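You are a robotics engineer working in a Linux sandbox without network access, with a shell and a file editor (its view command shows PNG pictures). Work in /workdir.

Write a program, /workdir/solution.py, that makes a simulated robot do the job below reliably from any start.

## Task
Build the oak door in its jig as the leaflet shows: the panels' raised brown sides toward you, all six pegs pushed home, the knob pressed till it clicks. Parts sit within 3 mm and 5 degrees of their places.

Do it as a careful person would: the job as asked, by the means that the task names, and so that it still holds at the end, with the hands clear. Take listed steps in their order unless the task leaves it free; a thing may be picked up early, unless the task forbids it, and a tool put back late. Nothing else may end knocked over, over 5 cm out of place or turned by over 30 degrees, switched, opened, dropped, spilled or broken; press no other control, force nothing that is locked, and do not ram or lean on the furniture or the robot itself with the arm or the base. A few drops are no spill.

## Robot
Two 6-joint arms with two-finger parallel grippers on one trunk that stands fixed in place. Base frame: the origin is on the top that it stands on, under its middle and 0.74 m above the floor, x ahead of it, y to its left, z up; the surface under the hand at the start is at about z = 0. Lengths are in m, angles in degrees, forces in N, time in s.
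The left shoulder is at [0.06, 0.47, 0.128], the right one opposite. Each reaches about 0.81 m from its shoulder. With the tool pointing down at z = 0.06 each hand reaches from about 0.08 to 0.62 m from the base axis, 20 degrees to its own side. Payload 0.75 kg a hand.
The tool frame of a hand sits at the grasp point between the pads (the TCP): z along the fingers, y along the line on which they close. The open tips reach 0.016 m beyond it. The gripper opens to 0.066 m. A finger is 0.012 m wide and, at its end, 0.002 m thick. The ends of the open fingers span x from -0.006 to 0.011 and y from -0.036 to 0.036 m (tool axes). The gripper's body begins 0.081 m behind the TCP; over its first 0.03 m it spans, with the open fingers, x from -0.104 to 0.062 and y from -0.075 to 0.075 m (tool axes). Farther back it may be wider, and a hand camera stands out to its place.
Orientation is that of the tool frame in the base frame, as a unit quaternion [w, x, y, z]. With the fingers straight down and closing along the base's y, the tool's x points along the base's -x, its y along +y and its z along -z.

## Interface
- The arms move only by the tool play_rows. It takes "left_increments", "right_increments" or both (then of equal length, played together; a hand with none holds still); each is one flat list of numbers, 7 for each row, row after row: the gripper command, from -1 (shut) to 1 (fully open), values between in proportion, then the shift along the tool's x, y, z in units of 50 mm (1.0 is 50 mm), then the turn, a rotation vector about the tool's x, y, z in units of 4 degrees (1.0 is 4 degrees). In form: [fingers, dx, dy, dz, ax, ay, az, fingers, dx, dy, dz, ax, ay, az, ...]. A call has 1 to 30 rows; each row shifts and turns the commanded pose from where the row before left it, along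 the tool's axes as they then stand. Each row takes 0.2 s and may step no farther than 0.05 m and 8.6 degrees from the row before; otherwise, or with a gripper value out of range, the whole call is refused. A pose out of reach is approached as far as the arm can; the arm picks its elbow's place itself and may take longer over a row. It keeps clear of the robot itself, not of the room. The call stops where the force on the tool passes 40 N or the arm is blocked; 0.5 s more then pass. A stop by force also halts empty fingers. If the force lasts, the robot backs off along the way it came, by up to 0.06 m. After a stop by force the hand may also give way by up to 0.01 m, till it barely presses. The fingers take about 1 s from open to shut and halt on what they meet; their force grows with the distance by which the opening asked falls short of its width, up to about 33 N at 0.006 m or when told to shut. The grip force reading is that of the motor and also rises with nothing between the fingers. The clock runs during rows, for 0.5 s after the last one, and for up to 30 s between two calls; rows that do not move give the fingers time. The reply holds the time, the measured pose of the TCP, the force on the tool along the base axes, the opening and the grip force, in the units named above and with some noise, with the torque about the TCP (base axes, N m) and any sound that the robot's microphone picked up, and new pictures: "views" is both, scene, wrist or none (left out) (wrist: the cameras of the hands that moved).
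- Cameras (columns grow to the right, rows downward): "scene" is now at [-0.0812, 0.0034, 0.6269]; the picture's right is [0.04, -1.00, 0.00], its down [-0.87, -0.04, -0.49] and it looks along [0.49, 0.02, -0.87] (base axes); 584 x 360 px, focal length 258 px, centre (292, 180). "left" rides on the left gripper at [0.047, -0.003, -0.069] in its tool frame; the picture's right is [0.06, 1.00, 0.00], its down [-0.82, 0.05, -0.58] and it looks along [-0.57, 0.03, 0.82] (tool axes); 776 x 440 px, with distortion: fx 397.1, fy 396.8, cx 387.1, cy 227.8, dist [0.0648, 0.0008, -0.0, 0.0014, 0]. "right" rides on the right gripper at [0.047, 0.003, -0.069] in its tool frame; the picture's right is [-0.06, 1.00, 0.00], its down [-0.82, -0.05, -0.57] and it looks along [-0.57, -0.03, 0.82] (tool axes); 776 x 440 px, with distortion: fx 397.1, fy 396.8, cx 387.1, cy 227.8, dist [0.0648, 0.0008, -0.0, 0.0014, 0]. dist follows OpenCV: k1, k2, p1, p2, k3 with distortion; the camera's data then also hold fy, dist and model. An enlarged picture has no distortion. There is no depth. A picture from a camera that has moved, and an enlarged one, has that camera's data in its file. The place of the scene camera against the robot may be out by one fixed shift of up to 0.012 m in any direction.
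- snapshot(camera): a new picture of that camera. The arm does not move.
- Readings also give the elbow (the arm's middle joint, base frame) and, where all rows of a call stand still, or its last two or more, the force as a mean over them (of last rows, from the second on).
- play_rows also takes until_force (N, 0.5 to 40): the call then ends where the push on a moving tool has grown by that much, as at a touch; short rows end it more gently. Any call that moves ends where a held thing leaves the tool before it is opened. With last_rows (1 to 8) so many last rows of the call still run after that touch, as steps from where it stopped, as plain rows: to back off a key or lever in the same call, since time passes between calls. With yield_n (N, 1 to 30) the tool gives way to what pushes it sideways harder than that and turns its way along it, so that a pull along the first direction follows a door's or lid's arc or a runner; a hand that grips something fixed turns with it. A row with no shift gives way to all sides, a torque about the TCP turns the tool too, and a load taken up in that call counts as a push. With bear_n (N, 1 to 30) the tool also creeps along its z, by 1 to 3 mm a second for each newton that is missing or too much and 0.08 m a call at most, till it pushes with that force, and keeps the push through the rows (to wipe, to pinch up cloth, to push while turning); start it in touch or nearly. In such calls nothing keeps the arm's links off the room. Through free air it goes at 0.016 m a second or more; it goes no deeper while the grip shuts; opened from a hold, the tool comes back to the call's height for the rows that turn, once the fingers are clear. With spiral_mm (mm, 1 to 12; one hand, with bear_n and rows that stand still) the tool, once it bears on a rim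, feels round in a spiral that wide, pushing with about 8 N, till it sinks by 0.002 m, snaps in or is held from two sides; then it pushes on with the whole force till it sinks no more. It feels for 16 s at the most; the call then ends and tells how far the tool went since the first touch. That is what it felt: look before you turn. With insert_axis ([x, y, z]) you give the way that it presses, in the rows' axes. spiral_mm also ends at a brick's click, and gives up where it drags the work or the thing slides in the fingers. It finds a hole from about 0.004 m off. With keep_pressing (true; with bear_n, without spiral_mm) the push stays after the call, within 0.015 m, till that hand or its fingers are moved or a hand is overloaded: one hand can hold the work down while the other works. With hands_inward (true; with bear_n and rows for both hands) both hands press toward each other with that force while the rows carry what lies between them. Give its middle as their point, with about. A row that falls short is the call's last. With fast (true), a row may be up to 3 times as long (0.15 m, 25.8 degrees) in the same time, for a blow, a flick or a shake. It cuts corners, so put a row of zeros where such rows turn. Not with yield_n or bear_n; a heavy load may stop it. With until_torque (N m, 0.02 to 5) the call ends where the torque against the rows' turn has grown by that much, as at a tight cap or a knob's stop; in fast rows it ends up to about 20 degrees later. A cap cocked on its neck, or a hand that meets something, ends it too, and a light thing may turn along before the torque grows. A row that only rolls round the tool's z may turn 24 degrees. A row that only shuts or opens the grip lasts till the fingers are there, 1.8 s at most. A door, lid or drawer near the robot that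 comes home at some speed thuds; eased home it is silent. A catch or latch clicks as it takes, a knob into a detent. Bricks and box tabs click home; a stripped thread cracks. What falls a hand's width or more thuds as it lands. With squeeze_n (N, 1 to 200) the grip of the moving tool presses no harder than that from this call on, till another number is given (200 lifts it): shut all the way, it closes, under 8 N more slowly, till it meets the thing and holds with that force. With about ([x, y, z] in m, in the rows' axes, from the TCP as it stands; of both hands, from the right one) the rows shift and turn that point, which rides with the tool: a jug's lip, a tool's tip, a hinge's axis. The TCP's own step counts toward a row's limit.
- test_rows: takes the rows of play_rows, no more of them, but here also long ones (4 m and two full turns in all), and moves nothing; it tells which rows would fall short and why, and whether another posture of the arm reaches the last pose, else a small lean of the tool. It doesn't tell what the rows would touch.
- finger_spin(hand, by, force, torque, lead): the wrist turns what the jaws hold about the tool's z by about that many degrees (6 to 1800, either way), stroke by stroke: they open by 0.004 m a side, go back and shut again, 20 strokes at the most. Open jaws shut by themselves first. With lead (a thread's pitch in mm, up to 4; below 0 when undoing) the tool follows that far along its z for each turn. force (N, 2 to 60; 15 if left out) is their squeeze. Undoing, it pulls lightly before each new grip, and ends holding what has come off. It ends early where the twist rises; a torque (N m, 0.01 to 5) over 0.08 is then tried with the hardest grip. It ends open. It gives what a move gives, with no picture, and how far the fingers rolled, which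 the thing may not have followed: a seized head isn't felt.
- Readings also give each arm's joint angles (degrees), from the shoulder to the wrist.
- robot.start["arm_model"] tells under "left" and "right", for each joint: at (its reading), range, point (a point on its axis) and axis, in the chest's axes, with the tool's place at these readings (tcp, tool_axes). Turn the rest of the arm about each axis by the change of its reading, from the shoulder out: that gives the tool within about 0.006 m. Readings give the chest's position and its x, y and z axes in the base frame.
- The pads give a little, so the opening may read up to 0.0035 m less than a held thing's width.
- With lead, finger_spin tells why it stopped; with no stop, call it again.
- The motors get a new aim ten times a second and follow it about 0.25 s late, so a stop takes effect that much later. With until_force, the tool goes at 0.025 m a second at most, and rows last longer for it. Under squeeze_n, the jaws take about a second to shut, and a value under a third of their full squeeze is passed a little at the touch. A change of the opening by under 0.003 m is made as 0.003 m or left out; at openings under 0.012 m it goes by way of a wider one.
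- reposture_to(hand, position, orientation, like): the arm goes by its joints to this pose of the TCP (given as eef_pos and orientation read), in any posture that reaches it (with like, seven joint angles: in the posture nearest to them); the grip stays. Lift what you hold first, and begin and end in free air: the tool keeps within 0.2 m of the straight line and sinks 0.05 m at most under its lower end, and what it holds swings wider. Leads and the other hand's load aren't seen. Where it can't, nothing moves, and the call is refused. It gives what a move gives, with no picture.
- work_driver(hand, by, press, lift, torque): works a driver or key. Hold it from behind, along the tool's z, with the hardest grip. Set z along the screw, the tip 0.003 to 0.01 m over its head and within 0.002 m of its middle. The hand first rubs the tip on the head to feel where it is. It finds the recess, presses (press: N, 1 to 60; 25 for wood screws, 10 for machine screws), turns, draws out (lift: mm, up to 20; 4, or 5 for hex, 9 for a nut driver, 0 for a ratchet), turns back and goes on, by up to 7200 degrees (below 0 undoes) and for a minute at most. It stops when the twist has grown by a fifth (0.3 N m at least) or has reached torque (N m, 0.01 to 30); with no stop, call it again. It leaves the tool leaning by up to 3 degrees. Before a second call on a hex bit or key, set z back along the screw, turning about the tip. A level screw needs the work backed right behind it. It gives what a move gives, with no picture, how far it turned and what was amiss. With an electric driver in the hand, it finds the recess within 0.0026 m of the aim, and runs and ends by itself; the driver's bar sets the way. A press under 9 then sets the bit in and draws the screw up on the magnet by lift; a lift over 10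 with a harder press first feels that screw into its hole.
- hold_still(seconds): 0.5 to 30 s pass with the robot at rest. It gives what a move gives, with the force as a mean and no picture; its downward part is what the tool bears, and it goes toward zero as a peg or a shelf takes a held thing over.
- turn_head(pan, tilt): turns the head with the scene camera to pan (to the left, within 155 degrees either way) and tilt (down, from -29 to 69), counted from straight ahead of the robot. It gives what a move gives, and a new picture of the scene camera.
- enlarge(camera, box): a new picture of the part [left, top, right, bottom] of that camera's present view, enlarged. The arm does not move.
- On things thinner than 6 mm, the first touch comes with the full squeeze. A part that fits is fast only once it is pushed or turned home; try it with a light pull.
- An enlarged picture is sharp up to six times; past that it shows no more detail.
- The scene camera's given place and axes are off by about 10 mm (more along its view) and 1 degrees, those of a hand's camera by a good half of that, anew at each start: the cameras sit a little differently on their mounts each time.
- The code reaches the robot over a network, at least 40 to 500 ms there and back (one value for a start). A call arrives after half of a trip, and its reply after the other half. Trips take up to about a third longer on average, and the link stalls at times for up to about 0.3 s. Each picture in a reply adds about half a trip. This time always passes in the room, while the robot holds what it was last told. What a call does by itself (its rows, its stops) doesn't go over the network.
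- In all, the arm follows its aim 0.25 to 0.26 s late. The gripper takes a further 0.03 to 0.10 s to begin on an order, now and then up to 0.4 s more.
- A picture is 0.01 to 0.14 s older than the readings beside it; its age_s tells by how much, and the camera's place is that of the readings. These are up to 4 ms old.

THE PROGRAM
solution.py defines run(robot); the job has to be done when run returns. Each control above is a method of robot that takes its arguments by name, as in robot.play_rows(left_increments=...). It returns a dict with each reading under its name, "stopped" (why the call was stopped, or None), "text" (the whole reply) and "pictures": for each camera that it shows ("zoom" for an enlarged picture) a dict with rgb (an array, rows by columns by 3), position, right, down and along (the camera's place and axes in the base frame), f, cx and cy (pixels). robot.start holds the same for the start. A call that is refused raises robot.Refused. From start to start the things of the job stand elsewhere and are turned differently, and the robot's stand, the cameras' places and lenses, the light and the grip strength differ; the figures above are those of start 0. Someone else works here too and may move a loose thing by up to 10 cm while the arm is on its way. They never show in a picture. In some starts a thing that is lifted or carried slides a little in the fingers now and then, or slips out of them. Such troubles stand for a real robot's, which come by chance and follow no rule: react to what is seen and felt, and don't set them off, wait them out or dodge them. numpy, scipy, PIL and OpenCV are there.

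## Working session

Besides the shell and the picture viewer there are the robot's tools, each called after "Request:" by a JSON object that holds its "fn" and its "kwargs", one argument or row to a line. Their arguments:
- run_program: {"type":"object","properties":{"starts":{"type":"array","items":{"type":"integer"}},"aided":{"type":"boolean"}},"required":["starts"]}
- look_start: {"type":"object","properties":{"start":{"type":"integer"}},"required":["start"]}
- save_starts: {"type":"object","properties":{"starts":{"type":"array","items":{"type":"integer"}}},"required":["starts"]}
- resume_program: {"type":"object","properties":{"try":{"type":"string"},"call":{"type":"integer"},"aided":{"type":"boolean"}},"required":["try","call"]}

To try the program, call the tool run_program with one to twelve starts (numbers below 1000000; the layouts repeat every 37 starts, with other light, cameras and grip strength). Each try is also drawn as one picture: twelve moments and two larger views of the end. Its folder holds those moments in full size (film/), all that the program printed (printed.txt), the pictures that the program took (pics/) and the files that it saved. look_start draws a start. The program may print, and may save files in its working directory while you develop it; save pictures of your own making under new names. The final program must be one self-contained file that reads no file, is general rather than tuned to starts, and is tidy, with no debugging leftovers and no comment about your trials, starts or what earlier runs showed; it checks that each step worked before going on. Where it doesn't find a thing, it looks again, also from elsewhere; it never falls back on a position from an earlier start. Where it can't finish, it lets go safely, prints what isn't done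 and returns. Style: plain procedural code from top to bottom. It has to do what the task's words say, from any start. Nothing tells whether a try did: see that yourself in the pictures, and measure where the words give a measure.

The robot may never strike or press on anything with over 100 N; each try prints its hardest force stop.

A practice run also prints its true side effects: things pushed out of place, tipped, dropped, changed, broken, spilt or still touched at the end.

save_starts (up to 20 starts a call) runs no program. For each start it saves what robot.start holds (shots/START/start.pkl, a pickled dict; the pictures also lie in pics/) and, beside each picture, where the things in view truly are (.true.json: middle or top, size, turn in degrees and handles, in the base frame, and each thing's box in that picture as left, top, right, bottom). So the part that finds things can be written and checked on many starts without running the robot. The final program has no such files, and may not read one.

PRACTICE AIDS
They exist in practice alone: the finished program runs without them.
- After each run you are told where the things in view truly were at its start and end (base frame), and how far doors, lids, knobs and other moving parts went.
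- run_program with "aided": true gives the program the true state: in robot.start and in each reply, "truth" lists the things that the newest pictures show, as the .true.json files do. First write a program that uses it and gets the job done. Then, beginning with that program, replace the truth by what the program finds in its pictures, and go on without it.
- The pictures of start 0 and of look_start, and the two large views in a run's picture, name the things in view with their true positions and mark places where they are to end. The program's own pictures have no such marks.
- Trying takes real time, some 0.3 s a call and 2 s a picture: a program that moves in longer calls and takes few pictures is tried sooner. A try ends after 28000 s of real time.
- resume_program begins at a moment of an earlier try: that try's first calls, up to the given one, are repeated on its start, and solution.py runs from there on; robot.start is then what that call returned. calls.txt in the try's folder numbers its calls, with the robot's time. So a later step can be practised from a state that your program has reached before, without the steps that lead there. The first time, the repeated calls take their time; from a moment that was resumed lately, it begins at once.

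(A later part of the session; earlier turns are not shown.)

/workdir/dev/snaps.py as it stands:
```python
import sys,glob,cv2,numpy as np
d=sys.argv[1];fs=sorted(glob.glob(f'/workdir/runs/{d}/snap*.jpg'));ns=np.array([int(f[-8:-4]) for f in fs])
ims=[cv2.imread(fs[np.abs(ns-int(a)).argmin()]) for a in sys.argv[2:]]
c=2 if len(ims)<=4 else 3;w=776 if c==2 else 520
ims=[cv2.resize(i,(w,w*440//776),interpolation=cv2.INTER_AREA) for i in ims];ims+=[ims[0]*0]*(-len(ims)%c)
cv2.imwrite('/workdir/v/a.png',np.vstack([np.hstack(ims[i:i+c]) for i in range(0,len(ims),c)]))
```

View /workdir/runs/022_start18/film.png

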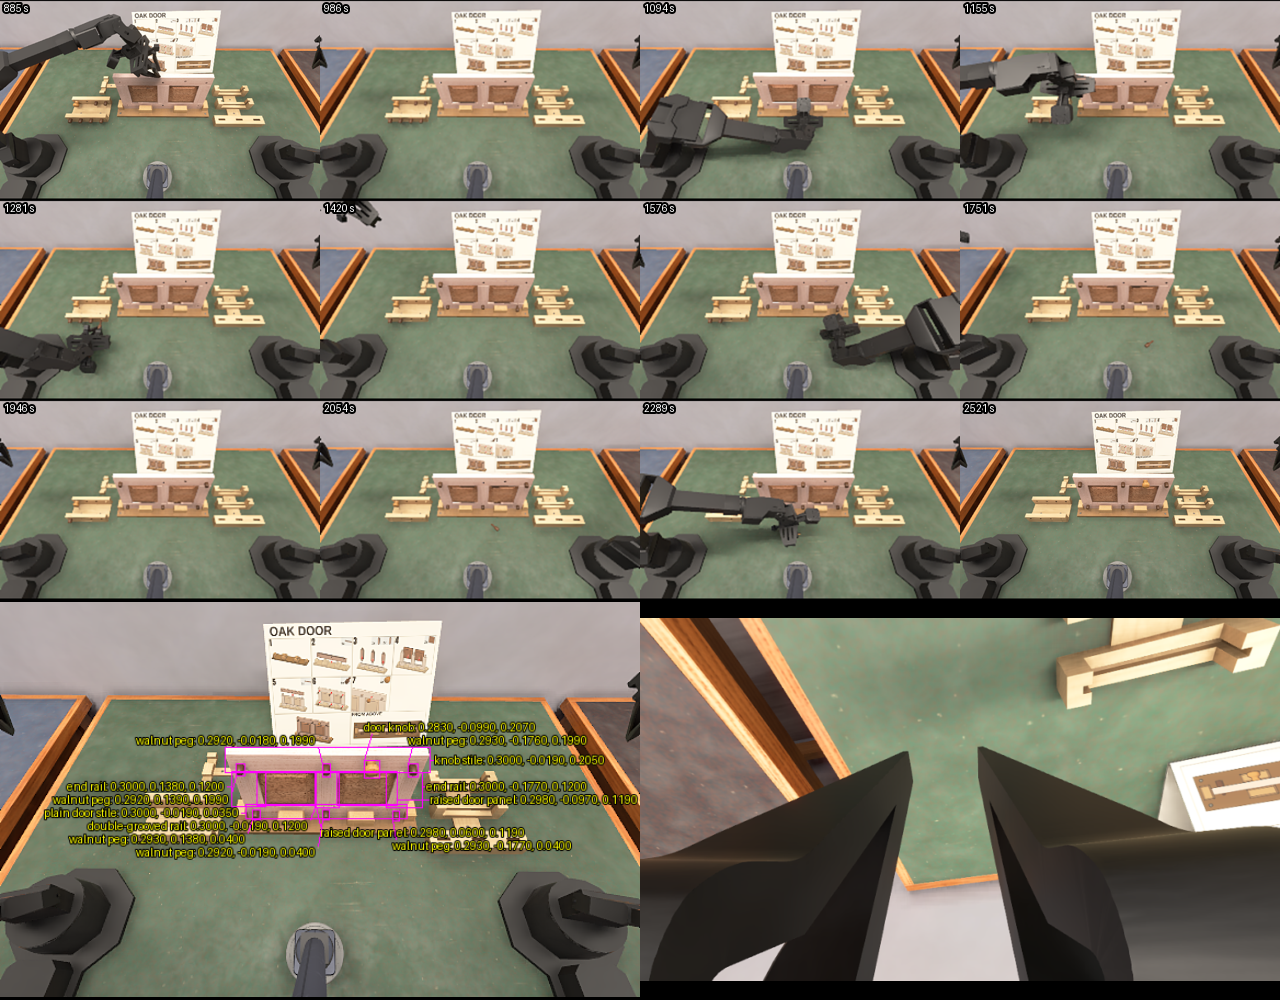

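```bash
cd /workdir; cat src/l_grip.py | cut -c1-190
```

```text
# ---------------------------------------------------------------- choosing grips
# A grip is a pose of the tool in a part's axes. A seat is where a part is to go, and the straight way into it.

TIP, EYE = np.array([3.4, 0, 16.5]) * MM, np.array([47, 0, -69]) * MM
ROLLS = [pose(rotation=rot(EX * angle * DEG)) for angle in range(0, 360, 15)]


def grips_at(middle, closing, angles, beyond, width, opening, worth=0.0):
    """Grips that close along that axis on the middle (mm), with the tips beyond it; angle 0 points down the part's z."""
    zero = -EZ if closing != 2 else EY
    grips = []
    for angle in angles:
        along = rot(np.eye(3)[closing] * angle * DEG) @ zero
        for sign in (1, -1):
            G = frame((0, 0, 0), sign * np.eye(3)[closing], along)
            G[:3, 3] = np.array(middle) * MM + beyond * MM * along - G[:3, :3] @ TIP
            grips.append(Record(pose=G, closing=closing, middle=np.array(middle) * MM, width=width * MM, opening=opening * MM,
                                worth=worth))
    return grips


def grips_of(kind):
    round_about, grips = range(0, 360, 15), []
    if kind == "rail":
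        for z in (-45, -30, -15, 0, 15, 30, 45):
            worth = -(z / 36) ** 2
            for angles, beyond in (((75, 90, 105, 255, 270, 285), 6), ((45, 60, 120, 135, 225, 240, 300, 315), 4.6)):
                grips += grips_at((0, 0, z), 1, angles, beyond, 45, 66, worth)
            grips += grips_at((0, 0, z), 1, (15, 30, 150, 165, 195, 210, 330, 345), 8, 45, 66, worth - 0.3)
            grips += grips_at((0, 0, z), 0, round_about, 8, 19, 40, worth)
    if kind == "stile":
        for y in (-60, -45, -30, -15, 0, 15, 30, 45, 60):
            grips += grips_at((0, y, 5), 0, range(-50, 51, 10), 7, 19, 40, -(y / 35) ** 2)
            grips += grips_at((0, y, 0), 2, (45, 60, 90, 120, 135, 225, 240, 270, 300, 315), 5, 45, 66, -1 - (y / 35) ** 2)
    if kind == "panel":
        for y in (-27, -14, 0, 14, 27):
            grips += grips_at((-1.9, y, 35), 0, range(-80, 81, 8), 6, 14.2, 36, -abs(y) / 60)
    if kind == "peg":
        grips += grips_at((-10, 0, 0), 1, range(7, -91, -8), 3.5, 15, 30)
        grips += grips_at((-6.5, 0, 0), 1, (15, 23, 31), 3.5, 15, 26, -0.3)
    if kind == "knob":
        grips += grips_at((-17.8, 0, 0), 1, range(15, -91, -8), 4.5, 26.2, 42)
    return grips


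GRIPS = {kind: grips_of(kind) for kind in ("rail", "stile", "panel", "peg", "knob")}
POKES = grips_at((0, 0, 0), 1, range(-34, -83, -12), 0, 0, 0)


def likenesses(part):
    """The turns of a part, in its own axes, that its grips don't cover and that leave it looking the same."""
    return ROLLS if is_round(part) else [np.eye(4)]


def seat_of(name, poses, axis, stages, worth=0.0, mates=(), play=0.0):
    """stages: how far (mm) before home the part is clear of all, first meets its mates, and is safely caught by them.

    play: how far the mates give way along the axis before they bear."""
    clear, depth, caught = np.array(stages) * MM
    return Record(name=name, poses=poses, axis=axis, clear=clear, depth=depth, caught=caught, worth=worth, mates=list(mates), play=play)


def ease(arm, q):
    """0 where the arm moves freely at this posture, and less toward its joints' ends, its full stretch and a straight wrist."""
    return -(max(0, 1 - joint_room(q) / (20 * DEG)) ** 2 + max(0, (STRETCHED - q[2]) / (25 * DEG) + 0.8) ** 2
             + max(0, 1 - (q[4] - JOINT_LOW[4]) / (25 * DEG)) ** 2)


def stations(arm, poses):
    """The joint sets at these tool poses, if straight ways lead from each to the next."""
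    sets = []
    for T in poses:
        q = posture(arm.build, T, 3 * DEG)
        if q is None or (sets and np.abs(q - sets[-1]).max() > 70 * DEG):
            return None
        sets.append(q)
    return sets


def backed(T, by):
    return T @ pose((0, 0, -by))


def stand_off(part):
    return 0.06 if part.kind == "panel" else 0.045


def way_out(cell, part):
    """The shift that takes the part clear of what it lies on or in."""
    T = place(part)
    boxes = boxes_of([t for t in scene_of(cell) if t is not part])
    if is_round(part):
        shank = np.arange(0, part.shape.high[0], MM)
        buried = shank[box_gaps(boxes, apply(T, np.outer(shank, EX)), 0.02) < -1.5 * MM]
        if len(buried):
            return -T[:3, 0] * (part.shape.high[0] - buried[0] + 0.0065)
    points, best = apply(T, part.skin), None
    for side in [np.zeros(3)] + [rot_z(a * DEG) @ EX * lean for lean in (0.35, 0.9) for a in range(0, 360, 45)]:
        heights = np.r_[2, 5, 9, 14, 20, 27, 35, 45, 56, np.arange(70, 70 if side.any() else 190, 15)] * MM
        gaps = np.array([box_gaps(boxes, points + unit(EZ + side) * h, 0.02) for h in heights])
        clear = np.flatnonzero((gaps.min(1) > 0.008) & (heights > 0.025))
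        k = clear[0] if len(clear) else 8
        sunk = (np.minimum(box_gaps(boxes, points, 0.02), 0) - gaps[:k + 1]).max()
        merit = -max(sunk, 0.3 * MM) / MM - 0.3 * norm(side) + min(gaps[k].min(), 0.008) / 0.008 - heights[k] / 0.2
        if best is None or merit > best[0]:
            best = merit, unit(EZ + side) * heights[k]
    return best[1]


def hand_spaces(cell, arm, part, at, spare):
    """For each opening that the part's grips use: the space with the part at that pose."""
    other = other_arm(cell, arm)
    things = [t for t in scene_of(cell) + (other.parts if travel(other.q, PARK[other.hand]) < 0.05 else []) if t is not part]
    things.append(thing(part.name, part.shape, at))
    things += [t for t in cell.ghosts if norm(place(t)[:3, 3] - at[:3, 3]) > 0.01]
    return {g.opening: space_of(arm, things, min(g.opening, g.width + spare))
            for g in {g.opening: g for g in part.grips}.values()}


def approach_merit(arm, space, T, back, shift):
    """How good it is to come straight to the tool pose from behind, and to move from it by the shift; or None."""
    sets = stations(arm, [backed(T, back), T, shifted(T, shift)])
    if sets is None:
        return None
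    room = clearance(space, sets[1], 0.07)
    if room < 1.2 * MM or min(clearance(space, q, 0.07) for q in (sets[0], sets[2], (sets[0] + sets[1]) / 2, (sets[1] + sets[2]) / 2)) < 1.5 * MM:
        return None
    return min(room, 0.005) / 0.008 + min(ease(arm, q) for q in sets)


def takings(cell, arm, part, at, shift, grips):
    """For each of the grips (by index) that can take the part from the pose: its merit and the part's pose to use."""
    spaces, found = hand_spaces(cell, arm, part, at, 1.0), {}
    for k in grips:
        g = part.grips[k]
        for S in likenesses(part):
            T = at @ S @ g.pose
            merit = approach_merit(arm, spaces[g.opening], T, stand_off(part), shift) if T[2, 2] < 0.3 else None
            if merit is not None:
                merit += g.worth - 0.8 * abs(T[2, 1])
                if k not in found or merit > found[k].merit:
                    found[k] = Record(merit=merit, likeness=S)
    return found


def puttings(cell, arm, part, seats, grips):
    """For each of the grips (by index) that can put the part into a seat: its merit, that seat and the part's pose."""
    found = {}
    for seat in seats:
        for P in seat.poses:
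            spaces = hand_spaces(cell, arm, part, P, 0.01)
            for k in grips:
                g = part.grips[k]
                for S in likenesses(part):
                    T = P @ S @ g.pose
                    shift = -seat.axis * seat.clear
                    merit = approach_merit(arm, spaces[g.opening], T, stand_off(part) * 0.7, shift) if T[2, 2] < 0.3 else None
                    if merit is not None:
                        merit += seat.worth + g.worth + seat_worth(part, seat, P @ S, T)
                        if k not in found or merit > found[k].merit:
                            found[k] = Record(merit=merit, seat=seat, pose=P @ S)
    return found


def seat_worth(part, seat, P, T):
    """A rail is best held low and with the camera above the fingers, and a peg so that its head doesn't hide its tip."""
    if part.kind == "rail" and seat.name != "table":
        return -(apply(T, TIP)[2] - P[2, 3]) / 0.04 + T[2, 0]
    if seat.name == "hole":
        sight = unit(P[:3, 3] - apply(T, EYE))
        return -(max(0.0, 40 - math.acos(sight @ seat.axis) / DEG) / 18) ** 2
    return 0.0


def best_poke(cell, part):
    """The arm, and its tool's pose, with which the edge of the shut fingertips best bears on a round part that is home."""
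    back, axis, found = apply(part.home, part.shape.low * EX), part.seat.axis, []
    for arm in cell.arms.values():
        space = space_for(cell, arm, [part], 0.0)
        for S, g in itertools.product(ROLLS[::2], POKES):
            T = S @ g.pose
            T = shifted(T, back - apply(T, TIP + 4 * MM * np.sign(T[:3, 0] @ axis) * EX))
            merit = approach_merit(arm, space, T, 0.01, -0.025 * axis) if T[2, 2] < 0.1 else None
            if merit is not None:
                found.append(Record(merit=merit + T[:3, 2] @ axis, arm=arm, pose=T, point=back))
    return max(found, key=lambda poke: poke.merit, default=None)


def direct_plans(cell, part, seats):
    """For each arm: the grips that take the part from where it is, and those that put it into a seat."""
    part.grips, holder = list(GRIPS[part.kind]), holder_of(cell, part)
    if holder:
        part.grips.append(Record(**{**vars(holder.hold), "pose": inv(part.local), "worth": 0.0}))
        takes = {holder.hand: {len(part.grips) - 1: Record(merit=1.0, likeness=np.eye(4))}, OTHER[holder.hand]: {}}
    else:
        shift = way_out(cell, part)
        takes = {hand: takings(cell, arm, part, place(part), shift, range(len(part.grips))) for hand, arm in cell.arms.items()}
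    return takes, {hand: puttings(cell, arm, part, seats, range(len(part.grips))) for hand, arm in cell.arms.items()}


def holder_of(cell, part):
    return next((arm for arm in cell.arms.values() if arm.load is part), None)


def best_pair(takes, puts):
    """The best of the grips that are in both: its merit and index."""
    return max([(take.merit + puts[k].merit, k) for k, take in takes.items() if k in puts], default=(-np.inf, None))


def best_few(found, count):
    """The best half of that many grips, and as many others spread over the rest."""
    order = sorted(found, key=lambda k: -found[k].merit)
    rest = order[count // 2:]
    return order[:count // 2] + rest[::max(1, 2 * len(rest) // count)]


def table_seats(cell, part, count):
    """Random free places on the table where the part can rest."""
    faces = {"rail": [rot_y(90 * DEG), rot_y(-90 * DEG), rot(EX * 90 * DEG), rot(EX * -90 * DEG)],
             "stile": [np.eye(3)]}.get(part.kind, [np.eye(3)])
    boxes = boxes_of([t for t in scene_of(cell) + cell.ghosts if t is not part])
    seats = []
    for _ in range(count * 30):
        face = cell.random.integers(len(faces))
        R = rot_z(cell.random.uniform(0, 2 * math.pi)) @ faces[face]
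        P = pose((cell.random.uniform(0.1, 0.55), cell.random.normal() * 0.17, -(part.skin @ R[2]).min()), R)
        if box_gaps(boxes, apply(P, part.skin) * (1, 1, 0) + 0.02 * EZ, 0.03).min() > 0.018:
            seats.append(seat_of("table", [P], -EZ, (27, 0, 0), -0.5 * (face > 1)))
            if len(seats) == count:
                break
    return seats


def table_plan(cell, part, takes, puts):
    """The best way to lay the part down where a hand can take it on to its seat; failing that, just to lay it down."""
    best = None
    for seat in table_seats(cell, part, 120):
        P = seat.poses[0]
        onward = max(best_pair(takings(cell, arm, part, P, 0.03 * EZ, best_few(puts[hand], 12)), puts[hand])[0]
                     for hand, arm in cell.arms.items())
        onward = max(onward, -9 - 5 * norm(P[:2, 3] - (0.25, 0)))
        for hand, arm in cell.arms.items():
            if best is None or onward + 1.4 > best.merit:
                lays = puttings(cell, arm, part, [seat], best_few(takes[hand], 16))
                merit, k = best_pair(takes[hand], lays)
                if k is not None and (best is None or merit + onward > best.merit):
                    best = Record(merit=merit + onward, arm=arm, grip=part.grips[k], take=takes[hand][k], put=lays[k], meeting=None)
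    return best


def hands_apart(first, second):
    """The least gap between a hand that holds with the first grip and one that comes to the second, as either backs off."""
    palm = boxes_of([thing("palm", PALM, pose(EZ))])
    own, balls = hand_balls(first.width + 0.005), hand_balls(second.opening)
    gaps = []
    for A, B in ((first.pose, second.pose), (backed(first.pose, 0.03), second.pose), (first.pose, backed(second.pose, 0.03))):
        points = apply(inv(A) @ B, balls[:, :3])
        gaps += [(norm_rows(points[:, None] - own[:, :3]) - own[:, 3] - balls[:, 3:]).min(),
                 (box_gaps(palm, points + EZ, 0.1) - balls[:, 3]).min()]
    return min(gaps)


def passing_plan(cell, part, takes, puts):
    """The best way to pass the part in the air from a hand that can take it to one that can seat it."""
    grips, best = part.grips, None
    pairs = sorted(((takes[hand][a].merit + puts[OTHER[hand]][b].merit, hand, a, b) for hand in HANDS
                    for a in best_few(takes[hand], 80) for b in best_few(puts[OTHER[hand]], 24)), reverse=True)
    pairs = itertools.islice((p for p in pairs if hands_apart(grips[p[2]], grips[p[3]]) > 0.006), 25)
    things = [t for t in scene_of(cell) if t is not part]
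    for merit, hand, a, b in pairs:
        giver, taker = cell.arms[hand], cell.arms[OTHER[hand]]
        for _ in range(60):
            P = pose(cell.random.uniform((0.2, -0.15, 0.25), (0.45, 0.15, 0.38)),
                     rot(cell.random.normal(size=3) * cell.random.choice([0.25, 1.0])))
            sets = [stations(arm, [P @ g.pose, backed(P @ g.pose, stand_off(part))]) for arm, g in ((giver, grips[a]), (taker, grips[b]))]
            if None in sets:
                continue
            total = merit + min(ease(giver, q) for pair in sets for q in pair) - 0.3 * norm(rotvec(P))
            if best is not None and total < best.merit:
                continue
            held = apply(inv(grips[a].pose), part.skin)
            limbs = [limb_balls(chain(arm.build, pair[0])[1]) for arm, pair in zip((giver, taker), sets)]
            if (all(clearance(space_of(arm, things, OPEN, held if arm is giver else None), q) > 0.03
                    for arm, pair in zip((giver, taker), sets) for q in pair)
                    and norm_rows(limbs[0][:, None, :3] - limbs[1][:, :3]).min() > 0.14):
                best = Record(merit=total, arm=giver, grip=grips[a], take=takes[hand][a], meeting=P, second=grips[b],
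                              put=puts[taker.hand][b])
    return best
```

```bash
cd /workdir; awk -F'/' '($1>=245 && $1<=262)' runs/022_start18/log.txt | cut -c1-130 | head -30; ./py dev/snaps.py 022_start18 249 250 253 255; cat src/i_see.py | sed -n 1,140p | cut -c1-170
```

```text
245/1405   fit plain stile 1.0 1.0 41 [0.1 0 -0 0 0 0.2] sd [1.1 0.4 0.3 0.1 0.5 0.4]
245/1405   fit peg 4 0.69 0.55 58 [-0.8 0 0.4 -0.1 -1.4 0.1] sd [0.3 0.1 0.8 0 2.5 0.7]
245/1405  in hole [-10 1.2 0.7 -0 0.3 -1.9] lean [0.6 -0 0.1 0 0.6 0.2]
250/1411   fit peg 4 0.24 0.16 104 [-1.6 0 -0.3 -0 -0 0.1] sd [0.5 0.3 0.6 0 1.2 1.2]
250/1411   fit peg 4 0.24 0.19 108 [3.5 1.1 -1 -0 -0.4 -0.6] sd [0.5 0.3 0.6 0 1.2 1.1]
250/1411   fit peg 4 0.41 0.29 110 [-0.8 0.9 -1.5 -0 -0.6 -0.4] sd [0.3 0.2 0.5 0 1.2 1.1]
250/1411   fit peg 4 0.19 0.15 102 [1.3 -1.2 1.1 0 0.3 0.2] sd [0.4 0.3 0.6 0 1.2 1.1]
250/1411   fit peg 4 0.4 0.31 109 [-3 2.7 -2.6 -0 -0.7 -0.7] sd [0.3 0.2 0.4 0 1.2 1]
250/1411   fit peg 4 0.24 0.19 109 [1 1.2 -0.8 0 0.1 0] sd [0.4 0.2 0.5 0 1.2 1]
250/1411   fit peg 4 0.22 0.18 112 [4.8 1.2 -0.7 0 0.2 0] sd [0.4 0.2 0.5 0 1.2 0.9]
250/1411  seated peg 4 False [-10.2 1.5 -1.1 0.3 0.8 -1.6]
250/1411 HOME peg 4 False [('t peg', [0.283, -0.176, 0.039])]
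252/1424 SETBACK the peg 4 has moved
253/1424   fit peg 1 0.97 0.97 39 [-1.5 0.2 -0.2 -0 -0 -0.1] sd [0.5 0.2 0.8 0 1.2 1.1]
253/1424  seated peg 1 True [-1.5 0.2 -0.2 -0 -0 -0.1]
254/1424   fit peg 2 0.96 0.93 46 [-1.6 -1.3 -0.7 -0 -0.1 0.6] sd [0.6 0.3 0.7 0 1.2 1]
254/1424  seated peg 2 True [-1.6 -1.3 -0.7 -0 -0.1 0.6]
255/1424   fit peg 3 0.95 0.94 41 [-2.8 0.3 -0.1 0 0 -0.2] sd [0.5 0.3 0.8 0 1.2 1.1]
255/1424  seated peg 3 True [-2.8 0.3 -0.1 0 0 -0.2]
260/1438   fit peg 3 0.97 0.95 107 [-2.3 0.5 -0.7 -0 -0.2 -0.3] sd [0.3 0.2 0.4 0 1.1 1]
260/1438  seated peg 3 True [-2.3 0.5 -0.7 -0 -0.2 -0.3]


# ---------------------------------------------------------------- pictures, and what they tell of the arms
# An arm's errors are 18 numbers: of its base's pose, of its joints' zeros and of its camera's pose on the hand.

ERROR_SPREAD = np.r_[slack((11, 11, 3), (0.6, 0.6, 1.2)), np.array([1, 0.7, 0.4, 3, 2.5, 3.5]) * DEG, slack((5, 5, 11), 0.5)]


def wrist_view(cell, arm, towards=None, zoom=1.0):
    """An undistorted picture from the hand, enlarged round a point if one is given."""
    size = np.array(cell.robot.start["pictures"][arm.hand]["rgb"].shape[1::-1])
    picture = enlarged(cell, arm.hand, place(arm.camera), size, towards, zoom)
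    q = posture(IDEAL[arm.hand], camera_pose(picture) @ inv(arm.given_mount), -1.0)
    if q is not None and travel(q, arm.q) < 0.01:
        arm.q = q
        pose_arm(arm)
    return view_of(picture, arm.camera, robot_of(cell) + cell.frame)


def head_view(cell, towards=None, zoom=1.0):
    size = np.array(cell.robot.start["pictures"]["scene"]["rgb"].shape[1::-1])
    return view_of(enlarged(cell, "scene", place(cell.head), size, towards, zoom), cell.head, robot_of(cell) + cell.frame)


def enlarged(cell, camera, T, size, towards, zoom):
    half, middle = size / zoom / 2, size / 2
    if towards is not None:
        p = apply(inv(T), towards)
        middle = np.clip(middle + cell.robot.start["pictures"][camera]["f"] * p[:2] / max(p[2], 0.01), half, size - half)
    corners = np.rint(np.r_[middle - half, middle + half]).astype(int).tolist()
    return cell.robot.enlarge(camera=camera, box=corners)["pictures"]["zoom"]


def frozen(view):
    """The view as it will stay when the robot moves on."""
    return Record(**{**vars(view), "camera": node(place(view.camera)),
                     "blockers": [thing(t.name, t.shape, place(t)) for t in view.blockers]})


def set_errors(arm, errors):
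    arm.errors = errors
    arm.build = Record(base=nudged(IDEAL[arm.hand].base, errors[:6]), offset=errors[6:12])
    arm.camera.local = arm.given_mount @ pose(errors[12:15], rot(errors[15:]))
    arm.pedestal.local[:2, 3] = arm.build.base[:2, 3]
    pose_arm(arm)


def camera_rates(arm, q):
    """The camera's pose at these readings, and how it shifts and turns with each of the arm's errors."""
    C = forward(arm.build, q) @ arm.camera.local
    rates = np.zeros((6, 18))
    rates[:, :6] = lever_map(C[:3, 3] - arm.build.base[:3, 3])
    rates[:, 6:12] = joint_rates(arm.build, q, C[:3, 3])
    rates[:3, 12:15] = rates[3:, 15:] = C[:3, :3]
    return C, rates


def lever_map(lever):
    """Takes a shift and turn at one point to those at a point that lies this far from it."""
    M = np.eye(6)
    M[:3, 3:] = np.cross(np.eye(3), lever).T
    return M


def own_to_outer(T):
    return np.kron(np.eye(2), T[:3, :3])


def learn_errors(arm):
    """Least squares over all sightings; the newest counts most, so the model is best where the arm now is."""
    for _ in range(4):
        information = np.diag(1 / ERROR_SPREAD ** 2)
        pull = -information @ arm.errors
        terms = []
        for mount, covariance in arm.mount_sightings:
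            step = inv(arm.camera.local) @ mount
            terms.append((np.eye(18)[12:], np.r_[step[:3, 3], rotvec(step)], covariance + np.diag(slack(0.3, 0.12) ** 2)))
        for s in arm.sightings:
            C, rates = camera_rates(arm, s.q)
            newest = s is arm.sightings[-1] and arm.known
            terms.append((rates, gap(C, s.camera), s.covariance + np.diag(slack(0.35, 0.09) ** 2) * (0.15 if newest else 1)))
        for rates, miss, covariance in terms:
            weight = np.linalg.inv(covariance)
            if arm.known:
                weight = weight / (1 + miss @ weight @ miss / 40)
            information = information + rates.T @ weight @ rates
            pull = pull + rates.T @ weight @ miss
        arm.doubt = np.linalg.inv(information)
        set_errors(arm, arm.errors + arm.doubt @ pull)


def anchors_of(cell):
    return cell.fixtures + [part for part in cell.parts if part.steady]


def sight_fingers(cell, arm, view):
    """Find the camera's pose on the hand from where the fingers show."""
    fingers = [arm.fingers[side][0] for side in (-1, 1)]
    hand_only = Record(**{**vars(view), "blockers": []})
    before, best = arm.camera.local, None
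    for depth in (0,) if arm.mount_sightings else (0, 0.012, -0.008, 0.022):
        arm.camera.local = before @ pose((0, 0, depth))
        fit([hand_only], fingers, fingers, [(arm.camera, slack((4, 4, 6), 0.5))], (16, 6) if arm.mount_sightings else (60, 20), 3)
        result = fit([hand_only], fingers, fingers, [(arm.camera, slack((4, 4, 6), 0.4))], (6, 4), 3)
        if best is None or result.overall > best[0].overall:
            best = result, arm.camera.local
    arm.camera.local = before
    if best[0].overall > 0.45:
        arm.mount_sightings.append((best[1], best[0].covariance))
        learn_errors(arm)
    return best[0]


def sight_fixtures(cell, arm, view):
    """Find the hand from the fixtures that the view shows, and learn the arm's errors from that."""
    anchors, things, W = anchors_of(cell), scene_of(cell), arm.wrist.local
    if arm.doubt is None:
        learn_errors(arm)
    C, rates = camera_rates(arm, arm.q)
    to_wrist = own_to_outer(W).T @ lever_map(W[:3, 3] - C[:3, 3])
    covariance = to_wrist @ rates @ arm.doubt @ rates.T @ to_wrist.T
    spread = 1.3 * np.sqrt(np.diag(covariance)) + slack(1.0, 0.3)
    reach = int(np.clip(view.f * (norm(spread[3:5]) * 1.6 + norm(spread[:2]) * 4), 8, 70))
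    random, best = np.random.default_rng(2), None
    for attempt in range(6 if reach > 30 else 1):
        start = random.multivariate_normal(np.zeros(6), covariance) * (attempt > 0)
        arm.wrist.local = W @ pose(start[:3], rot(start[3:]))
        if reach > 12:
            fit([view], anchors, things, [(arm.wrist, spread)], (reach, 20) if reach > 30 else (reach,), 9)
        result = fit([view], anchors, things, [(arm.wrist, spread + slack(1.0, 0.2))], (8, 4), 6)
        if best is None or result.overall > best[0].overall:
            best = result, arm.wrist.local
        if result.overall > 0.68:
            break
    result, found = best
    arm.wrist.local = W
    if result.overall < 0.55 or result.total < 120:
        return None
    C = found @ arm.tool.local @ arm.camera.local
    to_camera = lever_map(C[:3, 3] - found[:3, 3]) @ own_to_outer(found)
```

View /workdir/v/a.png

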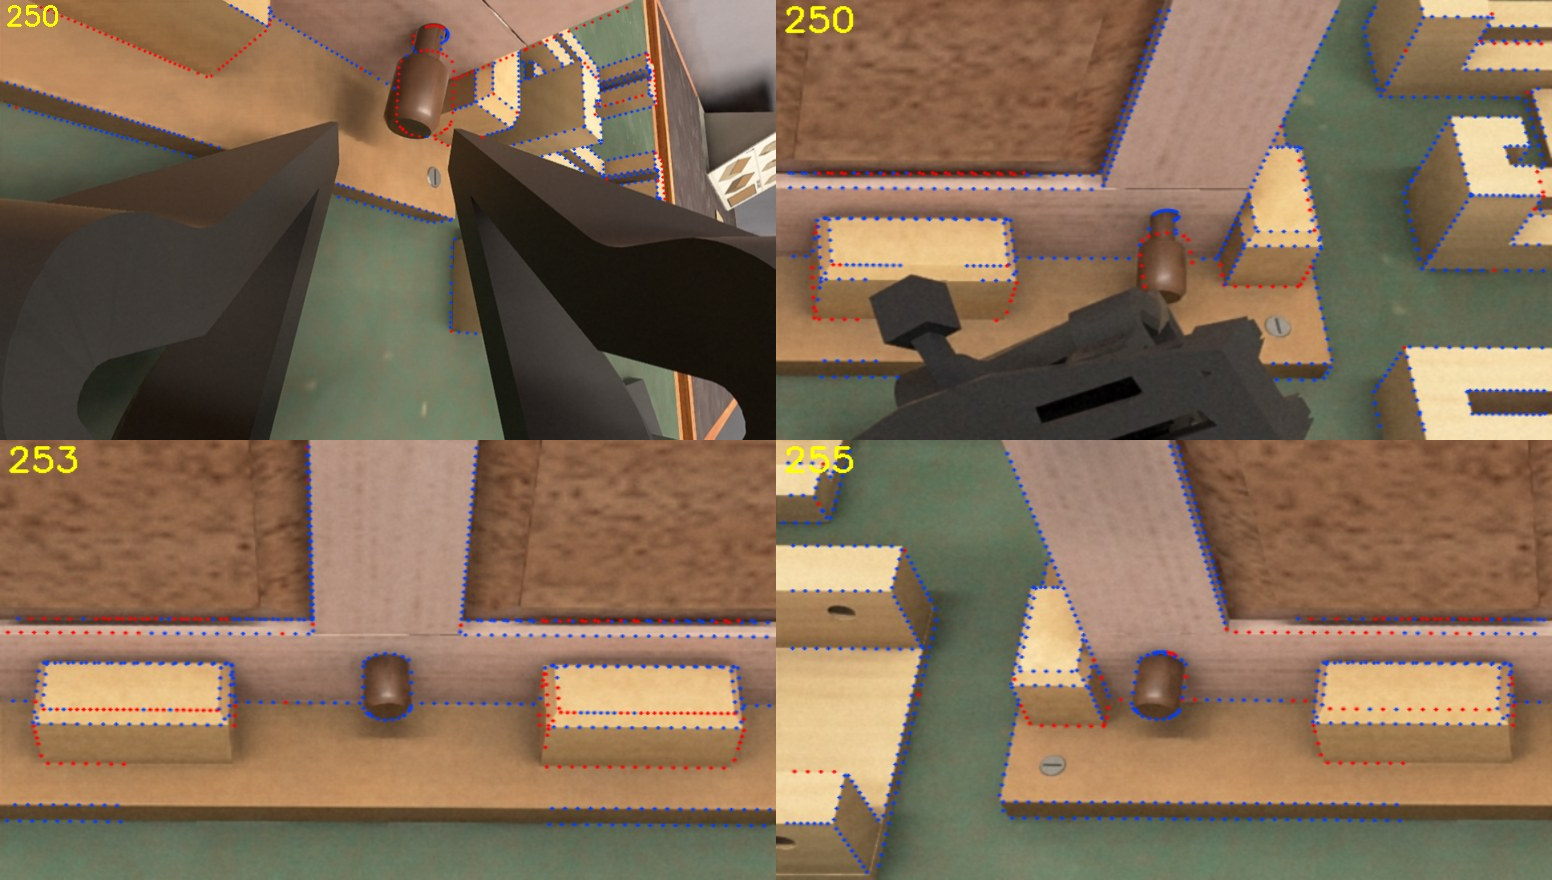

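```bash
cd /workdir; awk -F'/' '($1>=268 && $1<=322)' runs/016_start16/log.txt | cut -c1-150 | head -60; grep -n "held back" runs/016_*/log.txt | cut -c1-170
```

```text
270/505   fit rail 3 0.88 0.71 166 [-0.1 0.2 -0.3 -0.3 -0.1 0.4] sd [0.1 0.1 0.8 0.1 0.2 0.5]
270/505   wrist [0.2 0.4 0.1 -0.1 0 -0]
272/509  lined up [-0.1 0.1 -0.9 0.1 0.2 -0.2]
273/511  sink 25.09 [0.1 -0.6 25.1 0.4 0 -0.5] F [2 -1 -0.5]
274/512  sink 20.64 [-0.5 0.2 20.6 0.4 0 -0.1] F [1.1 0.2 -1.5]
275/514  sink 15.79 [-0.4 0.3 15.8 0.5 0.1 -0] F [0.2 -0.8 -0.6]
276/516  sink 9.18 [-0.6 0.3 9.2 0.7 -0.1 -0.3] F [-0.5 -0.4 -1.4]
277/518  sink 4.12 [-0.8 -0 4.1 1 -0.4 -0.5] F [1.2 1.4 -0.5]
278/520  sink -0.37 [-0.4 -0.2 -0.4 0.7 -0.6 -0.3] F [-1.8 0.1 3.5]
281/521   fit rail 3 0.93 0.89 201 [0.3 0.3 -0.4 0.1 0.8 0] sd [0.1 0.1 0.3 0.1 0.2 0.8]
281/521   wrist [-0 0 -0.2 -0.1 -0 -0]
281/521  stopped -0.18 2.55
284/522   fit rail 3 0.89 0.72 204 [-0.2 -0.1 -0.6 -0 -0 0] sd [0.1 0.1 0.3 0.1 0.2 0.8]
284/522  seated rail 3 0.89 [-0.2 -0.1 -0.6 -0 -0 0]
288/527   fit rail 3 0.85 0.74 213 [0.1 0 -1.3 -0.1 -0 -0.1] sd [0.2 0.1 0.5 0.2 0.4 0.7]
288/527  seated rail 3 0.85 [0.1 0 -1.3 -0.1 -0 -0.1]
290/538 PLAN panel 1 right bay True 0.98 grip 0 [-1.9 0 35] tool z [-0 0.9 -0.44]
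292/544   fit panel 1 0.81 0.6 139 [0.2 -0.4 -0 -0 0 0] sd [0.2 1.1 0.5 0.7 0.2 0.2]
294/547   fit panel 1 0.97 0.85 191 [-0.1 0 0 0.1 -0.1 -0] sd [0.2 0.4 0.3 0.5 0.1 0.2]
297/551   fit panel 1 0.94 0.7 213 [0 -0.4 0.2 -0.3 0 -0.1] sd [0.1 0.3 0.3 0.5 0.1 0.2]
297/551   at grip [-0.7 -0.4 -0.3 -0.4 0.2 0.2]
299/554   shut 13.5
302/557   fit panel 1 0.77 0.49 312 [-0.3 0.1 0.4 0.2 -0.9 -0.2] sd [0.1 0.3 0.3 0.3 0.1 0.2]
306/568   fit panel 1 0.88 0.49 333 [1 0.1 0.6 -0.1 -0 0] sd [0.1 0.2 0.2 0.2 0.1 0.1]
308/575   fit panel 1 0.83 0.77 233 [-1 -1.1 0.9 0.1 -0.4 0.2] sd [0.3 1.1 0.7 1.1 0.3 0.1]
312/580   fit panel 1 0.81 0.76 270 [0.2 0.2 -0.5 0 -0.3 0.2] sd [0.2 0.5 0.3 0.7 0.2 0.1]
316/585   fit panel 1 0.79 0.73 325 [-0.5 -0 0.6 -0 0.6 -0] sd [0.2 0.6 0.3 0.6 0.1 0.1]
316/585   at grip [1 0.5 -0.6 -0.9 -0.1 0.2]
318/592   shut 17.8
318/592 SETBACK the panel 1 is not between the fingers
320/595    STOP stopped in row 7 (left hand): the force on the tool passed its limit at 40 N (the readings are from after the stop) (hand on the other
321/596 SETBACK the left arm was stopped: stopped in row 7 (left hand): the force on the tool passed its limit at 40 N (the readings are from after th
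runs/016_start14/log.txt:112:191/386 held back [56.05 -24.76 147.86 -81.76 45.82 -72.04] [6.06 -20.05 125.47 -87.57 -29.66 -53.44]
runs/016_start14/log.txt:113:192/387 SETBACK the right arm was held back
runs/016_start16/log.txt:190:333/619 held back [-10 -28 105 0 95 0] [-6.72 0.39 -3.32 -1.61 1.47 -1.4]
runs/016_start16/log.txt:191:334/620 SETBACK the right arm was held back
```

```bash
cd /workdir; ./py dev/snaps.py 016_start16 305 306 316 316; ls runs/016_start16/snap03[01]*; grep -E "^ *(31[5-9]|32[0-2])" runs/016_start16/calls.txt | cut -c1-200;  grep -h "shut" runs/016_*/log.txt | awk '{print $3}' | sort -n | tr '\n' ' '
```

```text
runs/016_start16/snap0301.jpg
runs/016_start16/snap0302.jpg
runs/016_start16/snap0305.jpg
runs/016_start16/snap0306.jpg
runs/016_start16/snap0316.jpg
315 585.1 s play_rows
316 585.2 s enlarge
317 591.2 s play_rows
318 592.1 s play_rows
319 593.2 s play_rows
320 595.0 s play_rows
321 596.0 s reposture_to
322 597.0 s play_rows
13.3 13.3 13.3 13.3 13.3 13.3 13.3 13.3 13.3 13.3 13.4 13.4 13.4 13.4 13.4 13.5 13.5 13.5 13.5 13.5 13.5 13.5 13.5 13.5 13.5 13.5 13.5 13.5 13.6 13.6 13.6 13.6 13.7 13.7 13.7 13.7 13.7 13.7 13.8 17.8 18.7 18.7 18.7 18.8 18.8 18.8 18.9 18.9 18.9 18.9 18.9 19.0 24.3 44.1 44.3 44.3 44.3 44.3 44.3 44.3 44.3 44.3 44.3 44.3 44.3 44.4 44.4 44.4 44.4 44.4 44.5 44.5 44.5 44.5 44.6 44.6 
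```

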